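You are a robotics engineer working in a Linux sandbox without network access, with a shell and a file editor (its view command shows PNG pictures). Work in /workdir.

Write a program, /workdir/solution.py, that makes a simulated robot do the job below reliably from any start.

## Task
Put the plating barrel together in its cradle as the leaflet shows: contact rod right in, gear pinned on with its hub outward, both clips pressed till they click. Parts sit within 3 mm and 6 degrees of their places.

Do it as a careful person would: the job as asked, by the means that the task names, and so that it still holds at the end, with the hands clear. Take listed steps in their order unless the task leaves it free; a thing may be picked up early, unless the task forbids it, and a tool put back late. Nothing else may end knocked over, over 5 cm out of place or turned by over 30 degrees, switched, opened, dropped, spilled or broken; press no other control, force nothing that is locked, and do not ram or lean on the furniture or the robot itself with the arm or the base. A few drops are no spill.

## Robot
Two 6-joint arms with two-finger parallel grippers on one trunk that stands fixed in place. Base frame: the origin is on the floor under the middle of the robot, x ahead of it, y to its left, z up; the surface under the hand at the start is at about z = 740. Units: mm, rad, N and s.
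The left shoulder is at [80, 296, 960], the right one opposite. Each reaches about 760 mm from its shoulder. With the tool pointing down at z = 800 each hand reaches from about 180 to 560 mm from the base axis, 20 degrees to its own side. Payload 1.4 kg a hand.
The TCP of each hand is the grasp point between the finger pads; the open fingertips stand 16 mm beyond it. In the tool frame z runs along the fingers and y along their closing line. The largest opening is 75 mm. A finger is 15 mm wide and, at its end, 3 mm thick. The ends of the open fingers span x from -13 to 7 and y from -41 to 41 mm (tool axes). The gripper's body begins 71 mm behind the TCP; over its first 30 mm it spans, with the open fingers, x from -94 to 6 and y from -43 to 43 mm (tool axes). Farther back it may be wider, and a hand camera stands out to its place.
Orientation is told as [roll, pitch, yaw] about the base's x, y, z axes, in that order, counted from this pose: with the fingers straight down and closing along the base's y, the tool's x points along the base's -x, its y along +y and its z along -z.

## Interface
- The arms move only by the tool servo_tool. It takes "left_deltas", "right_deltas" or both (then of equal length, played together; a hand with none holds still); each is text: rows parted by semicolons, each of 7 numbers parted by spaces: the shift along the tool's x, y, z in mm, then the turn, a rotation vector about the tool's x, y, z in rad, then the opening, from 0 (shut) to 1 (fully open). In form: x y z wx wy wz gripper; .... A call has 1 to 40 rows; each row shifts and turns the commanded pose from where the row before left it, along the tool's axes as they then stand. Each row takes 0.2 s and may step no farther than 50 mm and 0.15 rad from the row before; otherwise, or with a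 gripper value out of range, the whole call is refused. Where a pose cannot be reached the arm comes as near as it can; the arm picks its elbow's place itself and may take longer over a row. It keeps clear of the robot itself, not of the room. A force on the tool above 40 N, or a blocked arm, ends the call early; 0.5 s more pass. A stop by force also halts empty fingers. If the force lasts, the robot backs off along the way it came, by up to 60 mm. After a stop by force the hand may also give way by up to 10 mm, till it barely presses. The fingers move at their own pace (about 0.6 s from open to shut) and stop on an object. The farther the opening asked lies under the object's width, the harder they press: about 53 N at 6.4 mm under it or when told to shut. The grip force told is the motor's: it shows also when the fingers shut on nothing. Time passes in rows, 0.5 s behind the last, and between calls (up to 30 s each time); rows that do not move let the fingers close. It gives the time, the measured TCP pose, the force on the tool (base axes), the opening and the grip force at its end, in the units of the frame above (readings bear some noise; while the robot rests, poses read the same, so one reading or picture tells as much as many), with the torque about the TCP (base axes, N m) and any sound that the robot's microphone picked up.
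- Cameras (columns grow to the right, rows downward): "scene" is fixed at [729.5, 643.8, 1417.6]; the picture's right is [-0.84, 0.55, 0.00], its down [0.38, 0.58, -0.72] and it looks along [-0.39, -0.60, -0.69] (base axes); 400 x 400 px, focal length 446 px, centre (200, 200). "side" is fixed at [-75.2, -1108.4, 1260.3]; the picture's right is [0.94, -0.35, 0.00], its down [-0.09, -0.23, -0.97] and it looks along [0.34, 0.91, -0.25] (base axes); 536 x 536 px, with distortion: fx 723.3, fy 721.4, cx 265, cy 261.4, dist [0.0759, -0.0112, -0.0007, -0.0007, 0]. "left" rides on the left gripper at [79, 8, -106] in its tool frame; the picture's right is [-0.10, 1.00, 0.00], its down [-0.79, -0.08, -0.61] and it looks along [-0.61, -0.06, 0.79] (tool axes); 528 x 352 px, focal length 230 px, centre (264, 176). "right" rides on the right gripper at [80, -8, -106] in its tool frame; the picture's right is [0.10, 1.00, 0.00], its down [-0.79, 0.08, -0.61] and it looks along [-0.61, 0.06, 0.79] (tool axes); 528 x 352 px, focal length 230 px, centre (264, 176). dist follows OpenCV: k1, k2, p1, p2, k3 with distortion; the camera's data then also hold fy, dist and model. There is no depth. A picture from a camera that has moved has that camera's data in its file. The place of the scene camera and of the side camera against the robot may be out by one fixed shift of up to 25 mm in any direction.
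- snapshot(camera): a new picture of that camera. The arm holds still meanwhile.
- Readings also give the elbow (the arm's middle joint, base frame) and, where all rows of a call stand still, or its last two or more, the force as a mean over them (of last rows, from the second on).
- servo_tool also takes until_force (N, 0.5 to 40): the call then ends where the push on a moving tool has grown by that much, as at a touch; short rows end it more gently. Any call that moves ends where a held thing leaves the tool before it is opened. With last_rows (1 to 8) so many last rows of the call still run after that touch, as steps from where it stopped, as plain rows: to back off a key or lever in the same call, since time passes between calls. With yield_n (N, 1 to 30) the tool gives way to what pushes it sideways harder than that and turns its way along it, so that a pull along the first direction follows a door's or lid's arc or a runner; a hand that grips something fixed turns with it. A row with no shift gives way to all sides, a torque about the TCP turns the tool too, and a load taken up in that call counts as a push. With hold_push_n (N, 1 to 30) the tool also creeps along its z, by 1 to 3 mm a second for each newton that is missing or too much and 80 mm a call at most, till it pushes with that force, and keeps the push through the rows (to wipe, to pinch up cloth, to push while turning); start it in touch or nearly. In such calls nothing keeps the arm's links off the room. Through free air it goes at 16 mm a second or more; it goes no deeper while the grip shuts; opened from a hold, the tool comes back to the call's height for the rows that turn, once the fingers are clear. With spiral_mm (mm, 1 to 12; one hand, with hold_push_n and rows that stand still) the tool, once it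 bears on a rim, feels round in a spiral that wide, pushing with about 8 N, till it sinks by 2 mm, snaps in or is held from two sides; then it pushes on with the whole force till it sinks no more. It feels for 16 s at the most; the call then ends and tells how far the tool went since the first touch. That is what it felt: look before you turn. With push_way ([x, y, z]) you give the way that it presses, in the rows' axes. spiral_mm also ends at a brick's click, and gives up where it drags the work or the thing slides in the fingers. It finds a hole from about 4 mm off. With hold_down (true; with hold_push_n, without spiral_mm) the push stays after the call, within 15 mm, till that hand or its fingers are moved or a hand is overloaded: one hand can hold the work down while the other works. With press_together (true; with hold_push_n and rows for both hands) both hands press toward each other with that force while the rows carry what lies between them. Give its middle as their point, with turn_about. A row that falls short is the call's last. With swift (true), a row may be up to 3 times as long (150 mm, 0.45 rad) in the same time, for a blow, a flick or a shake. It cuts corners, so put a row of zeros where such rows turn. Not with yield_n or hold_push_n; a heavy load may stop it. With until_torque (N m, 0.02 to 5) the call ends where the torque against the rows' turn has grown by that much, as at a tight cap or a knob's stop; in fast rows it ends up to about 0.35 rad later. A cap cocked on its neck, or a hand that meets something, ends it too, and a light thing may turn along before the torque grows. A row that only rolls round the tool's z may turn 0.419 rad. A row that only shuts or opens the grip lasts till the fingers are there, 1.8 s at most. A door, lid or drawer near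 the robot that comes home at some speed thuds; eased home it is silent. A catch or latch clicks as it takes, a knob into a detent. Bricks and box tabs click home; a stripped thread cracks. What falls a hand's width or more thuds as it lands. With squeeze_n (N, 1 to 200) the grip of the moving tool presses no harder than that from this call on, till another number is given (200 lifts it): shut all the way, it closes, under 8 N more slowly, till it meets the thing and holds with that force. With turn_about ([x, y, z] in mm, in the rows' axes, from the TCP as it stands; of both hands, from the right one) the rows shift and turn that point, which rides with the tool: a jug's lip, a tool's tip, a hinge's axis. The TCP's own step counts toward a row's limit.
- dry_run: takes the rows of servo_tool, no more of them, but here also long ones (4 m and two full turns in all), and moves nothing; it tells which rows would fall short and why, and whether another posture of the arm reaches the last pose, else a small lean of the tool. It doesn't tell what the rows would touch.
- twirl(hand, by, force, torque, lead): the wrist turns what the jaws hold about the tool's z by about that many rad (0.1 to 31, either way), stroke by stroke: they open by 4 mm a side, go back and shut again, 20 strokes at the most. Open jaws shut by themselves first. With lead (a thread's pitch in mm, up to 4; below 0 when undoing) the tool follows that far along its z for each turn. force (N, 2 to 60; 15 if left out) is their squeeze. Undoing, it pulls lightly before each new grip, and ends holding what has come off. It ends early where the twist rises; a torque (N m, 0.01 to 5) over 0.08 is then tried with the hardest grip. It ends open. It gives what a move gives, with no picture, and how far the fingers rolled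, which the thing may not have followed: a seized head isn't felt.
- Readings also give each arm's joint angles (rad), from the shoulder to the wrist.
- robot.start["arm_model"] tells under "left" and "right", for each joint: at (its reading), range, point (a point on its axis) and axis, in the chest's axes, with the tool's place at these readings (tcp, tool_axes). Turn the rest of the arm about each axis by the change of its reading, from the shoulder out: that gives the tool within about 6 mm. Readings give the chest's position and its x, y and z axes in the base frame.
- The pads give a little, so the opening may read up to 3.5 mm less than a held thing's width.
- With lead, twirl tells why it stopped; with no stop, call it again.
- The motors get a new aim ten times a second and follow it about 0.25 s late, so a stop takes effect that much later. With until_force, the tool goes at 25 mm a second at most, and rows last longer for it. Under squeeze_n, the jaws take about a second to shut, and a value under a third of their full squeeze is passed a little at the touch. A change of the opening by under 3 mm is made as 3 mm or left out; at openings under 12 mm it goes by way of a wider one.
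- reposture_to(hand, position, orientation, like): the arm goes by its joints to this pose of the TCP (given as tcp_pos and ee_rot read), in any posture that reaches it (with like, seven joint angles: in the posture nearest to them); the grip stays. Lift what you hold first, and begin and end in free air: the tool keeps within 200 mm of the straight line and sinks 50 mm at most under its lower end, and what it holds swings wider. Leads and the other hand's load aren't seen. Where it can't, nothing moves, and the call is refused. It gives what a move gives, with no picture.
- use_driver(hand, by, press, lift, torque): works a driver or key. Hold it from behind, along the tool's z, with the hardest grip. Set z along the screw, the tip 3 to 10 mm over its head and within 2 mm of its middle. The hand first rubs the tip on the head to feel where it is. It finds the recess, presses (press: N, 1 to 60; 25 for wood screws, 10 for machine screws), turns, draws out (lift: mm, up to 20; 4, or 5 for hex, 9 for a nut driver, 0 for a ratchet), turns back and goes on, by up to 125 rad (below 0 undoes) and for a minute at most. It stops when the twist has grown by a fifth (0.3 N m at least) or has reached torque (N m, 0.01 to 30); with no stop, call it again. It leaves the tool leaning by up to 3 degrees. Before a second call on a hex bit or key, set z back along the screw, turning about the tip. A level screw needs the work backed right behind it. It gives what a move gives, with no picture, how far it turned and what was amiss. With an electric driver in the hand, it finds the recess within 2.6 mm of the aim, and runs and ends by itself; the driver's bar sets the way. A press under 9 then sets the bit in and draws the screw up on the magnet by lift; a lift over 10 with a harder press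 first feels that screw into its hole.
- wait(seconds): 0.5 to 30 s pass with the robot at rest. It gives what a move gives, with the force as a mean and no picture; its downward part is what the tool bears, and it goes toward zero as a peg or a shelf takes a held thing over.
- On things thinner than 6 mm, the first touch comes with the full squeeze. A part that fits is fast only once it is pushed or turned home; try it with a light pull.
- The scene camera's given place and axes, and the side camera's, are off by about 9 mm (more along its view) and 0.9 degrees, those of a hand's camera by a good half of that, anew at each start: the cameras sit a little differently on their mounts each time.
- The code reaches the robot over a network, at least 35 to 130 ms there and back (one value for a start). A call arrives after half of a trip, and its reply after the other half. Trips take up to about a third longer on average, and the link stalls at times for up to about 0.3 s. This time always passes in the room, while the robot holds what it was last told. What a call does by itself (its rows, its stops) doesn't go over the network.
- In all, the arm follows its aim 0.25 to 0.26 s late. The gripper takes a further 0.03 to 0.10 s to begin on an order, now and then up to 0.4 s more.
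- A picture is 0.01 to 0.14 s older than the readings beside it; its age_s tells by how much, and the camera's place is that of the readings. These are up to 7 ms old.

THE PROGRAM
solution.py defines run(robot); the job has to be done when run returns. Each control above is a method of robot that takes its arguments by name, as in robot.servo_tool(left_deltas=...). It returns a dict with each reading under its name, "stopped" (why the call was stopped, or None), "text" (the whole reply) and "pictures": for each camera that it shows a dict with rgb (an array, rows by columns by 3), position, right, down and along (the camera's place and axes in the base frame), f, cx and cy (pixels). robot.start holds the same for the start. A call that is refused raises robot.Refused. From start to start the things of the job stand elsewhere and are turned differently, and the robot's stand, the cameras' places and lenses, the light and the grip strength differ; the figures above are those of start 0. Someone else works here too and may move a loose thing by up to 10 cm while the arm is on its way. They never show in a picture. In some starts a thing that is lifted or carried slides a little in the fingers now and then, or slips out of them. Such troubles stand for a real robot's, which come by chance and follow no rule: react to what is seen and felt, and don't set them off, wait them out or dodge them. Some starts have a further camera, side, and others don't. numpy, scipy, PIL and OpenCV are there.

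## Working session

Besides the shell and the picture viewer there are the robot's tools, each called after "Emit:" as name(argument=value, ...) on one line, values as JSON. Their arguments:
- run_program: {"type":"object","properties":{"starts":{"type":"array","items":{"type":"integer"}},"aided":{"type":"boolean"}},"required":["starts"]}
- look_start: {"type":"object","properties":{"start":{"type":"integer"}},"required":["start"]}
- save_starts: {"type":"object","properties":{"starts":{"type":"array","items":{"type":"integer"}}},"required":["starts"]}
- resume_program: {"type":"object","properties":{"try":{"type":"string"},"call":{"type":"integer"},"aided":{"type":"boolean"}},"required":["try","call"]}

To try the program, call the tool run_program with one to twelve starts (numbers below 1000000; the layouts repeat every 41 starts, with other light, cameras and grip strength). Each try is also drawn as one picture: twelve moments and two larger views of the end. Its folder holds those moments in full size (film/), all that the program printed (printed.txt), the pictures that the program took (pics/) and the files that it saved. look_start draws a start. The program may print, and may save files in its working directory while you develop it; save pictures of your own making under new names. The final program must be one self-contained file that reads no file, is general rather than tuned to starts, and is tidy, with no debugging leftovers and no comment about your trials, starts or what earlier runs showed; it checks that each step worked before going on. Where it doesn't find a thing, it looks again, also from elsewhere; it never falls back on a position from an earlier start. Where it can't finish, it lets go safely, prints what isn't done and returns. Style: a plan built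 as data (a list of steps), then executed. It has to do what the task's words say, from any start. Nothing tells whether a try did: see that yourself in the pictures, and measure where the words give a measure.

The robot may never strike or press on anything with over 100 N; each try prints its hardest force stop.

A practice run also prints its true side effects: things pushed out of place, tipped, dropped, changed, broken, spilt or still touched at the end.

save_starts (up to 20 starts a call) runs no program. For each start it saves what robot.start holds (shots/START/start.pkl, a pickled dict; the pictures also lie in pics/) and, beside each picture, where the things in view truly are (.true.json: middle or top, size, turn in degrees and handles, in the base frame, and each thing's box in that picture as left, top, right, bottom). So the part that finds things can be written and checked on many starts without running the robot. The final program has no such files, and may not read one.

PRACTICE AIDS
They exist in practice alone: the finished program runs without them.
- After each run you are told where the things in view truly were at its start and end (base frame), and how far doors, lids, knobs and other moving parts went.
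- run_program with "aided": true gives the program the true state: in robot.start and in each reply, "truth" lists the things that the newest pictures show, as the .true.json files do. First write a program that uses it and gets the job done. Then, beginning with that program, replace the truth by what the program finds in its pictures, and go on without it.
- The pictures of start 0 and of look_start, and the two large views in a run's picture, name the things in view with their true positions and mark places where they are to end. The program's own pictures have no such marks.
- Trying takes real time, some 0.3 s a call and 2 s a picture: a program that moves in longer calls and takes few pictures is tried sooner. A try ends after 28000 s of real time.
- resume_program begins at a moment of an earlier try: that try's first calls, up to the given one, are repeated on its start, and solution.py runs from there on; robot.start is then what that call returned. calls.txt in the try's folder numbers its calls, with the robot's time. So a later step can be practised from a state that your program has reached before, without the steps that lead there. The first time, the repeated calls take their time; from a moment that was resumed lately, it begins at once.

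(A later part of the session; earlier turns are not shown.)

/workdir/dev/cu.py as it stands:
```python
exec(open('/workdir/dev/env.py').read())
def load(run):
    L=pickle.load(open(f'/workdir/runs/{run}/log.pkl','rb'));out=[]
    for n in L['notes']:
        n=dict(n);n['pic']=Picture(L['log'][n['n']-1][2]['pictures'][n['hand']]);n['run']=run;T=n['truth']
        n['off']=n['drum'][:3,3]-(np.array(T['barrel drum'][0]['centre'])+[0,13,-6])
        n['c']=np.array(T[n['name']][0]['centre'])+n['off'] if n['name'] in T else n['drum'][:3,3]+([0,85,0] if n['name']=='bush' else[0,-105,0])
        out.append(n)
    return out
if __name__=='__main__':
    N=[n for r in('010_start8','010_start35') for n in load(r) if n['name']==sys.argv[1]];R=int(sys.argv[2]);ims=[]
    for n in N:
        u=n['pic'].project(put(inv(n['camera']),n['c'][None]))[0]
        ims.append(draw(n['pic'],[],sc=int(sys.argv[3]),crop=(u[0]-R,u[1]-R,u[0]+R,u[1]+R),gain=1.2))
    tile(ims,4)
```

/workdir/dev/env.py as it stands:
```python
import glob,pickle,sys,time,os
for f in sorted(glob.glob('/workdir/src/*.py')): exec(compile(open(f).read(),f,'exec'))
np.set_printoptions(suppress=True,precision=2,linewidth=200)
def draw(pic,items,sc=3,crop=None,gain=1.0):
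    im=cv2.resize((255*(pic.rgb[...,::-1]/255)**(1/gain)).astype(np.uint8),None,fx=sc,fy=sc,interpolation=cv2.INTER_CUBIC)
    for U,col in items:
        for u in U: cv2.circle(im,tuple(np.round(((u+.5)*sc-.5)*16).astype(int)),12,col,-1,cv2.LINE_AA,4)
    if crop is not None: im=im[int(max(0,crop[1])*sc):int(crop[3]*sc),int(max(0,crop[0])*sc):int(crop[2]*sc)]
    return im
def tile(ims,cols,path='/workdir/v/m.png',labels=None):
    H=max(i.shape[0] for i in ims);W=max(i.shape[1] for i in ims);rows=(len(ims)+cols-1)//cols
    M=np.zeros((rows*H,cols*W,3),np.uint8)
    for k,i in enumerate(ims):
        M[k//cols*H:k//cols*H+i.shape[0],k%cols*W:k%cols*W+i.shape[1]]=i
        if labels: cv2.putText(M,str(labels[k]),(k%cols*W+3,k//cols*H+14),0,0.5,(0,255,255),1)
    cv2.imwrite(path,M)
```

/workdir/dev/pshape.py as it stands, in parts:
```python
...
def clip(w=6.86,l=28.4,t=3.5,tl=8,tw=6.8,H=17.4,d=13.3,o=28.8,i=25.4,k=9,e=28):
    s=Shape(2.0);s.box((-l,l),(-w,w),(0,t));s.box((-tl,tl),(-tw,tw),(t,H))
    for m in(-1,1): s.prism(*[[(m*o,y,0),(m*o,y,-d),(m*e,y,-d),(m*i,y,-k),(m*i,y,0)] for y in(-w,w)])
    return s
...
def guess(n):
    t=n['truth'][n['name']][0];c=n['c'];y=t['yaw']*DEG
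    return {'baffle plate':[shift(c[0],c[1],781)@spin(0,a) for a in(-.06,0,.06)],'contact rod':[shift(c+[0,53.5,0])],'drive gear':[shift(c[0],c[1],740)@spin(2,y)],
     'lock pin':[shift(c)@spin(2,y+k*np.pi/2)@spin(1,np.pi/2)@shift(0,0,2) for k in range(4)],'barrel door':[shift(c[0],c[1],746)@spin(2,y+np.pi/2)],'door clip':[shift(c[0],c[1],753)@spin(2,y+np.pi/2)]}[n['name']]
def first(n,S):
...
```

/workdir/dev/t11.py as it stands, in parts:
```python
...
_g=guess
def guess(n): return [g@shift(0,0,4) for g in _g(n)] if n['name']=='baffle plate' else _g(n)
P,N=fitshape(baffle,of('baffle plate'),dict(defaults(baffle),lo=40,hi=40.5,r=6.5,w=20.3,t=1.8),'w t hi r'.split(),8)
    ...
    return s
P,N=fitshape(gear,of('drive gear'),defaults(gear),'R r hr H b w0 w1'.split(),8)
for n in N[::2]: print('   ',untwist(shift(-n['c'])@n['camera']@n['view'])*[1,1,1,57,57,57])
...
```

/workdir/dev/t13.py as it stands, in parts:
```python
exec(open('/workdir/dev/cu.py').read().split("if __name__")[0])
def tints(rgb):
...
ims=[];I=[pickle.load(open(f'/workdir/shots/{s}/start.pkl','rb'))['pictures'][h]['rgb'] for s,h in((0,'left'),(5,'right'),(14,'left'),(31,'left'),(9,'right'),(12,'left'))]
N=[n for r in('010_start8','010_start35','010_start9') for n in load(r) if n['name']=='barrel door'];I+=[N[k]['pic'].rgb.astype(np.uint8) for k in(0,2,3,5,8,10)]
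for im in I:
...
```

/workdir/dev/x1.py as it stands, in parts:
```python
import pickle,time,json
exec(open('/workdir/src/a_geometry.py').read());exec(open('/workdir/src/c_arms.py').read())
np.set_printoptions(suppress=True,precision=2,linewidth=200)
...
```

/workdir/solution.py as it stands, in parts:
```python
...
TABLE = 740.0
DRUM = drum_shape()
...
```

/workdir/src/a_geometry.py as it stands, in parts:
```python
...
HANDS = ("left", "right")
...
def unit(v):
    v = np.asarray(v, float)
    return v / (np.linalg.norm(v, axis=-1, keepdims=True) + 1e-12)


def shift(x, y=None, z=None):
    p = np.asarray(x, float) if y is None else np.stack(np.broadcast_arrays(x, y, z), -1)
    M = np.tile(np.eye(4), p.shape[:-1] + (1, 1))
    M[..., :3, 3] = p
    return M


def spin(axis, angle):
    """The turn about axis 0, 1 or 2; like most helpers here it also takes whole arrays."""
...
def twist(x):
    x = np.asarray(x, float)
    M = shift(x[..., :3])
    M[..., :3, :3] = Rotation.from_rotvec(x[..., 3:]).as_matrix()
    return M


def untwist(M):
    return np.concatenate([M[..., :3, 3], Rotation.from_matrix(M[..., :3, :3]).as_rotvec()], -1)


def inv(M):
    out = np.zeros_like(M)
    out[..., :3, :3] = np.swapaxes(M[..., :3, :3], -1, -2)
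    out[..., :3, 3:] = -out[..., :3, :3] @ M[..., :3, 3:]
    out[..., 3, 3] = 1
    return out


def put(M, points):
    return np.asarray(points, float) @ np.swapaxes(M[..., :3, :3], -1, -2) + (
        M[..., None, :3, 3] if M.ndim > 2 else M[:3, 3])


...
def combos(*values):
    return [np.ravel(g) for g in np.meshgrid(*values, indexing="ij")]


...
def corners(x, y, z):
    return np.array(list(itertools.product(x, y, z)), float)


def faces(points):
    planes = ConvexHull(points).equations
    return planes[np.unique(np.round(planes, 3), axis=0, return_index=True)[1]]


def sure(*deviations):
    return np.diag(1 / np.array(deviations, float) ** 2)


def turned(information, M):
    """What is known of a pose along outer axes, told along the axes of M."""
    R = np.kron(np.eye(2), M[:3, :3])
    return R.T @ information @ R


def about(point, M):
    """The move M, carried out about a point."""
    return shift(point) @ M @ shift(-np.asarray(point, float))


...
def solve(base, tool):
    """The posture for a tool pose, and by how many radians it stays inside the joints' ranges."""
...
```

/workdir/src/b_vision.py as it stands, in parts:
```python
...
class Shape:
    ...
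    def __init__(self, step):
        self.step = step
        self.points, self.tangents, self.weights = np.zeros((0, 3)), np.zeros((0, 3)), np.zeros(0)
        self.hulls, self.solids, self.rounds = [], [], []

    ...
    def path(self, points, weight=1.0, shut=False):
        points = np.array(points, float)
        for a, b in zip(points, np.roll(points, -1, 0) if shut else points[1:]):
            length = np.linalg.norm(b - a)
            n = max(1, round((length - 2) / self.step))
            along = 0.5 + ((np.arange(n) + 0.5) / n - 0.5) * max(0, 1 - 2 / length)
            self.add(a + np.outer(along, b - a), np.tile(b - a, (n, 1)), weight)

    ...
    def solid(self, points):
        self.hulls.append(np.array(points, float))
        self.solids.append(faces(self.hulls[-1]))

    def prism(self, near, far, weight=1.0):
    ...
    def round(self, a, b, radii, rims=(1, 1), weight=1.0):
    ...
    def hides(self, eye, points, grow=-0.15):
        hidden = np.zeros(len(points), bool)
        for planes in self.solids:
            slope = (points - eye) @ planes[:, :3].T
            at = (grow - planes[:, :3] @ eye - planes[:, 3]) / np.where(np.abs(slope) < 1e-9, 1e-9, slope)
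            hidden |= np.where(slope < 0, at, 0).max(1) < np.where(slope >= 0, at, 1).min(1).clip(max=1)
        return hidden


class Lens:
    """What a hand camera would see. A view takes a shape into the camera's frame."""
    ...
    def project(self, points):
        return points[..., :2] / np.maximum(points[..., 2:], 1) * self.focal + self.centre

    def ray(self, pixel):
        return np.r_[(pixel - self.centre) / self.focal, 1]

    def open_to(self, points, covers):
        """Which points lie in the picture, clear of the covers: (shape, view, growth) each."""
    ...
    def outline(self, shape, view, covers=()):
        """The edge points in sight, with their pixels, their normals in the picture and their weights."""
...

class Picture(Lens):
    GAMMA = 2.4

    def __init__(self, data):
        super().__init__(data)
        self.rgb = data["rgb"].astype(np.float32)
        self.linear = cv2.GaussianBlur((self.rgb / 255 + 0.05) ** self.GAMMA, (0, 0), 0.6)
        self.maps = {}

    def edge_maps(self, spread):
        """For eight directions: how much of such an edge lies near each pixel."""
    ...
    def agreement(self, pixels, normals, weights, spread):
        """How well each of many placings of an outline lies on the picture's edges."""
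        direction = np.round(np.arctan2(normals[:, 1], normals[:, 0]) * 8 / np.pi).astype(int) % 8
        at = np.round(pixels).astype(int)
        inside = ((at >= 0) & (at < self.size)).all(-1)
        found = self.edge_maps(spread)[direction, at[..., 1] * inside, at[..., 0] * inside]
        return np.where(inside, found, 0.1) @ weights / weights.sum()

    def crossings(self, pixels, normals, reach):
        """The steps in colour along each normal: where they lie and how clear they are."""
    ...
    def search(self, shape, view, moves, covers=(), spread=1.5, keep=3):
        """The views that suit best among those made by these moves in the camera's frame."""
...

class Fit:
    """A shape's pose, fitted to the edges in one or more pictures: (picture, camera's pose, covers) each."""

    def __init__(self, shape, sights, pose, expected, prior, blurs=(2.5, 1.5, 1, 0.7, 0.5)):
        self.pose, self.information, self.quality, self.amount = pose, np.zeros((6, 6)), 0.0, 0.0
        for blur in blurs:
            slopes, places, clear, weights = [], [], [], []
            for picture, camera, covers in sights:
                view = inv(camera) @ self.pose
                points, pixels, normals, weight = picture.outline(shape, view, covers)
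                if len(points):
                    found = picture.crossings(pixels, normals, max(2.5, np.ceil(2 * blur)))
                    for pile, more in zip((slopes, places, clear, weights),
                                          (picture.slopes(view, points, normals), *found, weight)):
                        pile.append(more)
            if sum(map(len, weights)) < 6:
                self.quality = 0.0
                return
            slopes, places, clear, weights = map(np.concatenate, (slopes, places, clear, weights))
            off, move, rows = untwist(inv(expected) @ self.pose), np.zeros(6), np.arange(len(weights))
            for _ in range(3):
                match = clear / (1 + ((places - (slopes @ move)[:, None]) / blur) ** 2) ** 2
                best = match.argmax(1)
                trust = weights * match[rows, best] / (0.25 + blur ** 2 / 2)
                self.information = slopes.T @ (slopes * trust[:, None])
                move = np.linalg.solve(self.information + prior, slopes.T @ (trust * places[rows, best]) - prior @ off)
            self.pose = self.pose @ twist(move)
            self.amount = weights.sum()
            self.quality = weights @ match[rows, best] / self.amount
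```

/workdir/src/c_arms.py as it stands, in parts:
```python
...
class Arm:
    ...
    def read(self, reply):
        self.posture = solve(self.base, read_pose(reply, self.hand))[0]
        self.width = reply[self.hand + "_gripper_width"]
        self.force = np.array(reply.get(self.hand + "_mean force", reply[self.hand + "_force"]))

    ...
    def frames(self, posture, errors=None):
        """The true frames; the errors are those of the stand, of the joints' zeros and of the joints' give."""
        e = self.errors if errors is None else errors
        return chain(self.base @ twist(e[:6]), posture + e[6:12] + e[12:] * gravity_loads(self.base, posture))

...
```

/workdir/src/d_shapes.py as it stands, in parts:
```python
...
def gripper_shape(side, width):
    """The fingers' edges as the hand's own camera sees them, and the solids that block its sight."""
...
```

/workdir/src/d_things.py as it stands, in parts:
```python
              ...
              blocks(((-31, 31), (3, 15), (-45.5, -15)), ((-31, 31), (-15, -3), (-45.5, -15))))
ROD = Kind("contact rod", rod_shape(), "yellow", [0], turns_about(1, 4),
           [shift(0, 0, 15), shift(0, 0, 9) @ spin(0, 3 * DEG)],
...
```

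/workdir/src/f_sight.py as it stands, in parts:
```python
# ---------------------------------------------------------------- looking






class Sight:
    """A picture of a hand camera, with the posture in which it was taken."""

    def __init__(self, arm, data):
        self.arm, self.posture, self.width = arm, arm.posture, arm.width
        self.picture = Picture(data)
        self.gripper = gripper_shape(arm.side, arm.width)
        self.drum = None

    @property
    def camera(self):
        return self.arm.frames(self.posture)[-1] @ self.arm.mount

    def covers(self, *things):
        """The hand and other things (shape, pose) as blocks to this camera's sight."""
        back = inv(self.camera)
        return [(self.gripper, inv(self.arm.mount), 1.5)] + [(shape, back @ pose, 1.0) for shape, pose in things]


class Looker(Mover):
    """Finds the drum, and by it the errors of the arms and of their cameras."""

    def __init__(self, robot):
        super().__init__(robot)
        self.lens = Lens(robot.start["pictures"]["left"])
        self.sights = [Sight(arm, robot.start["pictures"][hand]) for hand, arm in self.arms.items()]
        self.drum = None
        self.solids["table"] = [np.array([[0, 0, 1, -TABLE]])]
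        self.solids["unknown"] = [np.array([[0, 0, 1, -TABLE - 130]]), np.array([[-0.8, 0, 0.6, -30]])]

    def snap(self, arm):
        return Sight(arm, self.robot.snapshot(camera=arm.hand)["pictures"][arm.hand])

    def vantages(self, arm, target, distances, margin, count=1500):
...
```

```bash
cd /workdir; python - <<'E'
s=open('src/b_vision.py').read()
s=s.replace("self.hulls, self.solids, self.rounds = [], [], []","self.hulls, self.solids, self.rounds, self.bounds = [], [], [], np.zeros((0, 4))")
s=s.replace('''        self.hulls.append(np.array(points, float))
        self.solids.append(faces(self.hulls[-1]))
''','''        points = np.array(points, float)
        self.hulls.append(points)
        self.solids.append(faces(points))
        self.bounds = np.vstack([self.bounds, bound(points)])
''')
s=s.replace('''        hidden = np.zeros(len(points), bool)
        for planes in self.solids:
''','''        hidden = np.zeros(len(points), bool)
        if not (len(points) and self.solids):
            return hidden
        target = bound(points)
        line, middles = target[:3] - eye, self.bounds[:, :3] - eye
        along = np.clip(middles @ line / (line @ line), 0, 1)
        near = np.linalg.norm(middles - np.outer(along, line), axis=1) < self.bounds[:, 3] + target[3] + 2 * abs(grow)
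        for planes in itertools.compress(self.solids, near):
''')
s=s.replace('''    def ray(self, pixel):
        return np.r_[(pixel - self.centre) / self.focal, 1]
''','''    def rays(self, pixels):
        return np.c_[(pixels - self.centre) / self.focal, np.ones(len(pixels))]
''')
s=s.replace('''        self.maps = {}

''','''        red, green, blue = np.log(cv2.GaussianBlur(self.rgb, (0, 0), 0.7) + 8).transpose(2, 0, 1)
        self.chroma = np.dstack([red - green, green - blue])
        self.maps = {}

    def tinted(self, tint, cast):
        """Where the picture has this tint; cast is the chroma that this camera gives the drum's cream."""
        if tint not in self.maps:
            warm, sun = (self.chroma - cast).transpose(2, 0, 1)
            self.maps[tint] = TINTS[tint](warm, sun)
        return self.maps[tint]

    def at(self, image, pixels):
        column, row = np.moveaxis(np.clip(np.round(pixels).astype(int), 0, self.size - 1), -1, 0)
        return image[row, column]

''')
s=s.replace('''class Picture(Lens):''','''TINTS = {"red": lambda warm, sun: (warm > 0.3) & (warm > 1.6 * sun + 0.45),
         "yellow": lambda warm, sun: (sun > 0.3) & (sun > 1.3 * warm + 0.15),
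         "green": lambda warm, sun: (warm < -0.18) & (sun > -0.07),
         "blue": lambda warm, sun: (warm < -0.1) & (sun < -0.1) & (warm + sun < -0.33),
         "cream": lambda warm, sun: (np.abs(warm) < 0.075) & (np.abs(sun - 0.02) < 0.09) & (sun > warm - 0.065)}


class Picture(Lens):''')
open('src/b_vision.py','w').write(s)
s=open('src/a_geometry.py').read()
s=s.replace('''def sure(''','''def bound(points):
    """The middle and the radius of a ball around the points."""
    middle = (points.min(0) + points.max(0)) / 2
    return np.r_[middle, np.linalg.norm(points - middle, axis=1).max()]


def sure(''')
open('src/a_geometry.py','w').write(s)
s=open('src/f_sight.py').read()
a=s.index('class Sight');b=s.index('class Looker')
s='''

# ---------------------------------------------------------------- looking

class Sight:
    """A picture of a hand camera, with the posture in which it was taken.

    Covers are what blocks the camera's sight: (shape, view, growth) each.
    """

    def __init__(self, arm, data):
        self.arm, self.posture, self.width = arm, arm.posture, arm.width
        self.picture = Picture(data)
        self.gripper = gripper_shape(arm.side, arm.width)
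        self.drum = None

    @property
    def camera(self):
        return self.arm.frames(self.posture)[-1] @ self.arm.mount

    def covers(self, things=(), grow=1.0):
        """The hand and other things, (shape, pose) each."""
        back = inv(self.camera)
        return [(self.gripper, inv(self.arm.mount), 1.5)] + [(shape, back @ pose, grow) for shape, pose in things]

    def shows(self, points, covers):
        return self.picture.open_to(put(inv(self.camera), points), covers)

    def distance(self, point):
        return np.linalg.norm(point - self.camera[:3, 3])

    def on_level(self, pixels, height):
        """Where the pixels' rays come down to this height."""
        camera = self.camera
        rays = self.picture.rays(pixels) @ camera[:3, :3].T
        return camera[:3, 3] + rays * ((height - camera[2, 3]) / np.minimum(rays[:, 2:], -1e-3))

    def fit(self, shape, pose, covers, prior, reach, blurs=(2.5, 1.5, 1, 0.7, 0.5)):
        """Fit a shape that may lie up to reach mm from the pose. The fit's pose is a view."""
        view = inv(self.camera) @ pose
        guesses = [view]
        if reach:
            middle = put(view, bound(np.vstack(shape.hulls))[:3])
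            spread = 2.5 if reach > 8 else 1.5
            step = np.linalg.norm(middle) / self.picture.focal * spread
            across = np.arange(-np.ceil(reach / step), np.ceil(reach / step) + 1) * step
            rolls = np.linspace(-1, 1, 5) * reach / 500 if reach > 8 else [0]
            x, y, z, roll = combos(across, across, (-0.35 * reach, 0, 0.35 * reach), rolls)
            moves = shift(np.c_[x, y, 0 * x] + np.outer(z, unit(middle))) @ about(middle, spin(2, roll))
            guesses += self.picture.search(shape, view, moves, covers, spread)
        return max((Fit(shape, self.picture, covers, guess, view, prior, blurs) for guess in guesses),
                   key=lambda fit: fit.quality * min(1, fit.amount / 100) ** 0.5)

    def paint(self, kind, view, covers):
        """The share of a part's marks that have its tint, and the share of them that is in sight."""
        marks = put(view, kind.marks)
        seen = self.picture.open_to(marks, covers)
        tinted = self.picture.at(self.picture.tinted(kind.tint, self.arm.cast), self.picture.project(marks[seen]))
        return tinted.sum() / max(1, seen.sum()), seen.mean()

    def judge(self, kind, pose, covers, reach=0):
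        """Fit a part that rests near the pose; gives how sure that is, and the pose."""
        fit = self.fit(kind.shape, pose, covers, turned(sure(8, 8, 1.5, 0.015, 0.015, 0.15), pose), reach)
        paint, seen = self.paint(kind, fit.pose, covers)
        return fit.quality * min(1, 0.25 + paint) * min(1, seen / 0.7), self.camera @ fit.pose

    def leads(self, kind, covers):
        """Pixels in the middle of patches that have the kind's tint and might be a part of it."""
        rows, columns = np.nonzero(self.picture.tinted(kind.tint, self.arm.cast)[::2, ::2])
        points = self.on_level(2.0 * np.c_[columns, rows], TABLE + put(kind.rests[0], kind.marks)[:, 2].mean())
        good = np.linalg.norm(points - self.camera[:3, 3], axis=1) < 480
        good[good] = self.shows(points[good], covers)
        rows, columns, points = rows[good], columns[good], points[good]
        mask = np.zeros(self.picture.size[::-1] // 2, np.uint8)
        mask[rows, columns] = 1
        labels = cv2.connectedComponents(cv2.dilate(mask, np.ones((3, 3), np.uint8)))[1][rows, columns]
        found = []
        for label in np.unique(labels):
            some = labels == label
            area = some.sum() * (2 * self.distance(points[some].mean(0)) / self.picture.focal) ** 2
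            if some.sum() > 3 and 0.01 < area / kind.size ** 2 < 1.5:
                found.append((area, 2 * np.array([columns[some].mean(), rows[some].mean()])))
        return [pixel for _, pixel in sorted(found, key=lambda lead: -lead[0])[:4]]

    def recognise(self, kind, rest, pixel, covers):
        """Try a part in every turn around the pixel; gives the best judgement."""
        picture, back = self.picture, inv(self.camera)
        anchor = put(rest, kind.marks).mean(0)
        spot = self.on_level(pixel[None], TABLE + anchor[2])[0]
        grain = self.distance(spot) / picture.focal
        step = max(kind.size / 40, 1.5 * grain)
        spread = 1.5 if step < 2 * grain else 2.5 if step < 3.5 * grain else 4
        across = np.arange(-np.ceil(0.27 * kind.size / step), np.ceil(0.27 * kind.size / step) + 1) * step
        slides = np.c_[tuple(combos(across, across, [0]))]
        moves = (slides @ back[:3, :3].T).astype(np.float32)[:, None]
        alike = ((rest @ kind.turns @ inv(rest))[:, 2, 2] > 0.999).sum()
        tinted, tries = picture.tinted(kind.tint, self.arm.cast), []
        for yaw in np.arange(0, 2 * np.pi / alike, min(0.2, 2.5 * step / kind.size)):
            pose = shift(spot) @ spin(2, yaw) @ shift(-anchor) @ rest
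            points, _, normals, weights = picture.outline(kind.shape, back @ pose, covers)
            if len(points) > 10:
                paint = picture.at(tinted, picture.project(put(back @ pose, kind.marks) + moves)).mean(1)
                likely = np.argsort(-paint)[:250]
                few = slice(None, None, 1 + len(points) // 100)
                pixels = picture.project(put(back @ pose, points[few]).astype(np.float32) + moves[likely])
                marks = picture.agreement(pixels, normals[few], weights[few], spread) * (0.25 + paint[likely])
                tries.append((marks.max(), shift(slides[likely[marks.argmax()]]) @ pose))
        tries.sort(key=lambda each: -each[0])
        return max((self.judge(kind, pose, covers) for _, pose in tries[:8]), key=lambda each: each[0], default=(0, None))


'''+s[b:]
open('src/f_sight.py','w').write(s)
s=open('src/b_vision.py').read()
a=s.index('class Fit:')
s=s[:a]+'''class Fit:
    """A shape's view, fitted to the edges in a picture (or in a list of pictures that share it)."""

    def __init__(self, shape, pictures, covers, guess, expected, prior, blurs):
        self.pose, self.information, self.quality, self.amount = guess, np.zeros((6, 6)), 0.0, 0.0
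        pictures = pictures if isinstance(pictures, list) else [pictures]
        for blur in blurs:
            points, pixels, normals, weights = pictures[0].outline(shape, self.pose, covers)
            if len(points) < 6:
                self.quality = 0.0
                return
            found = [picture.crossings(pixels, normals, max(2.5, np.ceil(2 * blur))) for picture in pictures]
            places, clear = map(np.concatenate, zip(*found))
            slopes = np.tile(pictures[0].slopes(self.pose, points, normals), (len(pictures), 1))
            weights = np.tile(weights, len(pictures))
            off, move, rows = untwist(inv(expected) @ self.pose), np.zeros(6), np.arange(len(weights))
            for _ in range(3):
                match = clear / (1 + ((places - (slopes @ move)[:, None]) / blur) ** 2) ** 2
                best = match.argmax(1)
                trust = weights * match[rows, best] / (0.25 + blur ** 2 / 2)
                self.information = slopes.T @ (slopes * trust[:, None])
                move = np.linalg.solve(self.information + prior, slopes.T @ (trust * places[rows, best]) - prior @ off)
            self.pose = self.pose @ twist(move)
            self.amount = weights.sum()
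            self.quality = weights @ match[rows, best] / self.amount
'''
open('src/b_vision.py','w').write(s)
E
cat > dev/t15.py <<'E'
exec(open('/workdir/dev/cu.py').read().split("if __name__")[0])
NAMES={'baffle plate':BAFFLE,'contact rod':ROD,'drive gear':GEAR,'lock pin':PIN,'barrel door':DOOR,'door clip':CLIP}
class A: pass
class S(Sight):
    camera=None
    def __init__(s,n,arm): s.arm=arm;s.picture=n['pic'];s.camera=n['camera'];s.gripper=gripper_shape(1 if n['hand']=='left' else -1,75)
res=[];t0=time.time()
for run in sys.argv[1:]:
    N=load(run);arms={}
    for h in HANDS:
        a=arms[h]=A();C=[]
        for n in N:
            if n['hand']==h:
                a.mount=n['mount'];s=S(n,a);P=put(n['drum'],np.c_[tuple(combos((-15,0,15),np.arange(-55,56,10),(0,20)))]);P=P[s.shows(P,s.covers())];u=s.picture.project(put(inv(s.camera),P))
                ok=s.picture.at(s.picture.rgb,u).max(1)<245;C.append(s.picture.at(s.picture.chroma,u)[ok])
        a.cast=np.median(np.vstack(C),0);print(h,a.cast)
    for n in N[::2]:
        s=S(n,arms[n['hand']]);cov=s.covers([(DRUM,n['drum']),(LEAFLET,shift(n['drum'][0,3]+150,n['drum'][1,3],740))],2)
        for name,k in NAMES.items():
            T=[np.array(t['centre'])+n['off'] for t in n['truth'][name]];got=[]
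            for px in s.leads(k,cov):
                for ri,rest in enumerate(k.rests):
                    sc,pose=s.recognise(k,rest,px,cov)
                    if pose is None: continue
                    m=put(pose,k.middle);d=[np.linalg.norm(m-t) for t in T];i=int(np.argmin(d));dy=(np.degrees(np.arctan2(*pose[[1,0],2 if k is PIN else 0]))-n['truth'][name][i]['yaw']+45)%90-45
                    res.append((k.name,ri,sc,min(d),dy,s.distance(m)))
                    if ri==0 and min(d)<8: got.append(i)
            for i,t in enumerate(T):
                if i not in got and s.shows(t+corners((-15,15),(-15,15),(4,)),cov).all() and s.distance(t)<400: print('missed',run,n['n'],name,round(s.distance(t)))
print(time.time()-t0)
for k in NAMES.values():
    R=[r for r in res if r[0]==k.name];print(k.name)
    print('  good',' '.join('%.2f(%.0f|%.0f)'%(r[2],r[5]/10,r[4]) for r in sorted(R,key=lambda r:r[2]) if r[1]==0 and r[3]<8))
    print('  rest',' '.join('%.2f'%r[2] for r in sorted(R,key=lambda r:-r[2]) if r[1]>0 and r[3]<20)[:60])
    print('  false',' '.join('%.2f(%.0f,%d)'%(r[2],r[3],r[1]) for r in sorted(R,key=lambda r:-r[2]) if r[3]>=(20 if r[1] else 8))[:130])
E
python dev/t15.py 010_start8 010_start35 010_start9
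```

```text
left [0.03 0.17]
right [0.08 0.18]
missed 010_start8 33 baffle plate 128
missed 010_start8 39 baffle plate 109
missed 010_start8 39 contact rod 312
missed 010_start8 39 barrel door 240
missed 010_start8 51 baffle plate 322
missed 010_start8 66 barrel door 210
missed 010_start8 75 baffle plate 282
missed 010_start8 84 lock pin 143
left [0.02 0.13]
right [0.15 0.21]
missed 010_start35 38 contact rod 326
missed 010_start35 43 baffle plate 268
missed 010_start35 43 contact rod 201
missed 010_start35 43 barrel door 376
missed 010_start35 48 baffle plate 323
missed 010_start35 48 contact rod 194
missed 010_start35 53 barrel door 196
left [0.04 0.13]
right [0.17 0.22]
missed 010_start9 32 contact rod 325
missed 010_start9 41 contact rod 198
missed 010_start9 51 drive gear 346
missed 010_start9 51 barrel door 192
missed 010_start9 79 barrel door 316
missed 010_start9 79 door clip 135
157.7999517917633
baffle
  good 0.42(12|-1) 0.47(11|-2) 0.49(24|-1) 0.57(13|-1) 0.57(35|2) 0.63(13|-0) 0.70(22|-0)
  rest 
  false 0.76(255,0) 0.74(31,0) 0.71(18,0) 0.66(30,0) 0.62(346,0) 0.61(45,0) 0.57(37,0) 0.54(49,0) 0.46(259,0) 0.46(94,1) 0.46(266,0) 0.43(
contact rod
  good 0.32(13|-2) 0.32(18|-0) 0.32(32|5) 0.40(28|-2) 0.41(24|-1) 0.41(30|-2) 0.43(19|-2) 0.43(25|-1) 0.44(14|-1) 0.47(28|4)
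  rest 0.42 0.34
  false 0.55(35,0) 0.54(44,1) 0.54(32,0) 0.43(30,0) 0.42(23,1) 0.42(24,1) 0.41(41,1) 0.41(31,0) 0.40(24,0) 0.39(20,1) 0.39(21,1) 0.38(37,1
gear
  good 0.11(10|-1) 0.46(42|-14) 0.49(31|12) 0.55(17|12) 0.57(28|-13) 0.58(40|-0) 0.62(13|0) 0.65(15|-1) 0.65(14|-1) 0.66(17|-1) 0.67(28|0) 0.67(15|-0) 0.72(15|-1) 0.72(14|-1) 0.73(12|-0) 0.79(17|-1)
  rest 0.57 0.54 0.52 0.51 0.49 0.49 0.47 0.45 0.34 0.34 0.32 0.31 
  false 0.37(17,0) 0.22(21,1) 0.20(398,1) 0.20(398,1) 0.20(339,1) 0.19(36,0) 0.19(31,1) 0.19(396,1) 0.18(396,1) 0.18(318,1) 0.17(318,1) 0.
pin
  good 0.18(20|-18) 0.40(21|-2) 0.44(29|-3) 0.50(44|-2) 0.51(26|-1) 0.53(40|-0) 0.54(15|0) 0.54(21|2) 0.54(24|-1) 0.55(14|3) 0.56(15|-0) 0.59(42|-4) 0.66(27|-4)
  rest 
  false 0.57(24,0) 0.49(495,0) 0.47(20,0) 0.34(521,0) 0.28(23,0) 0.26(24,0)
door
  good 0.23(34|-4) 0.35(18|-1) 0.39(14|0) 0.42(18|-1) 0.42(18|-0) 0.47(19|-0) 0.51(20|-1) 0.52(41|-0) 0.56(10|-0)
  rest 0.43 0.30 0.22 0.22 0.19 0.17
  false 0.41(12,0) 0.35(15,0) 0.34(18,0) 0.31(558,1) 0.30(10,0) 0.30(13,0) 0.28(80,1) 0.26(77,0) 0.24(34,1) 0.23(35,1) 0.23(50,1) 0.19(568
clip
  good 0.08(10|15) 0.15(10|29) 0.20(14|0) 0.31(26|0) 0.34(20|-1) 0.35(35|1) 0.37(13|-1) 0.38(17|-1) 0.39(24|-1) 0.40(15|-0) 0.41(21|-1) 0.42(42|-1) 0.42(19|-1) 0.43(14|-0) 0.43(42|-0) 0.44(18|3) 0.44(22|-1) 0.44(28|-1) 0.45(22|-0) 0.46(15|0) 0.48(25|3) 0.50(30|0) 0.53(38|-2) 0.54(21|-0) 0.56(15|-0) 0.58(19|2)
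  rest 0.42 0.40 0.38 0.37 0.31 0.31 0.31 0.29 0.29 0.29 0.28 0.27 
  false 0.47(223,2) 0.44(350,0) 0.44(218,0) 0.43(304,2) 0.43(24,2) 0.40(325,0) 0.39(29,2) 0.39(342,1) 0.38(15,0) 0.38(302,1) 0.37(295,0) 0
```

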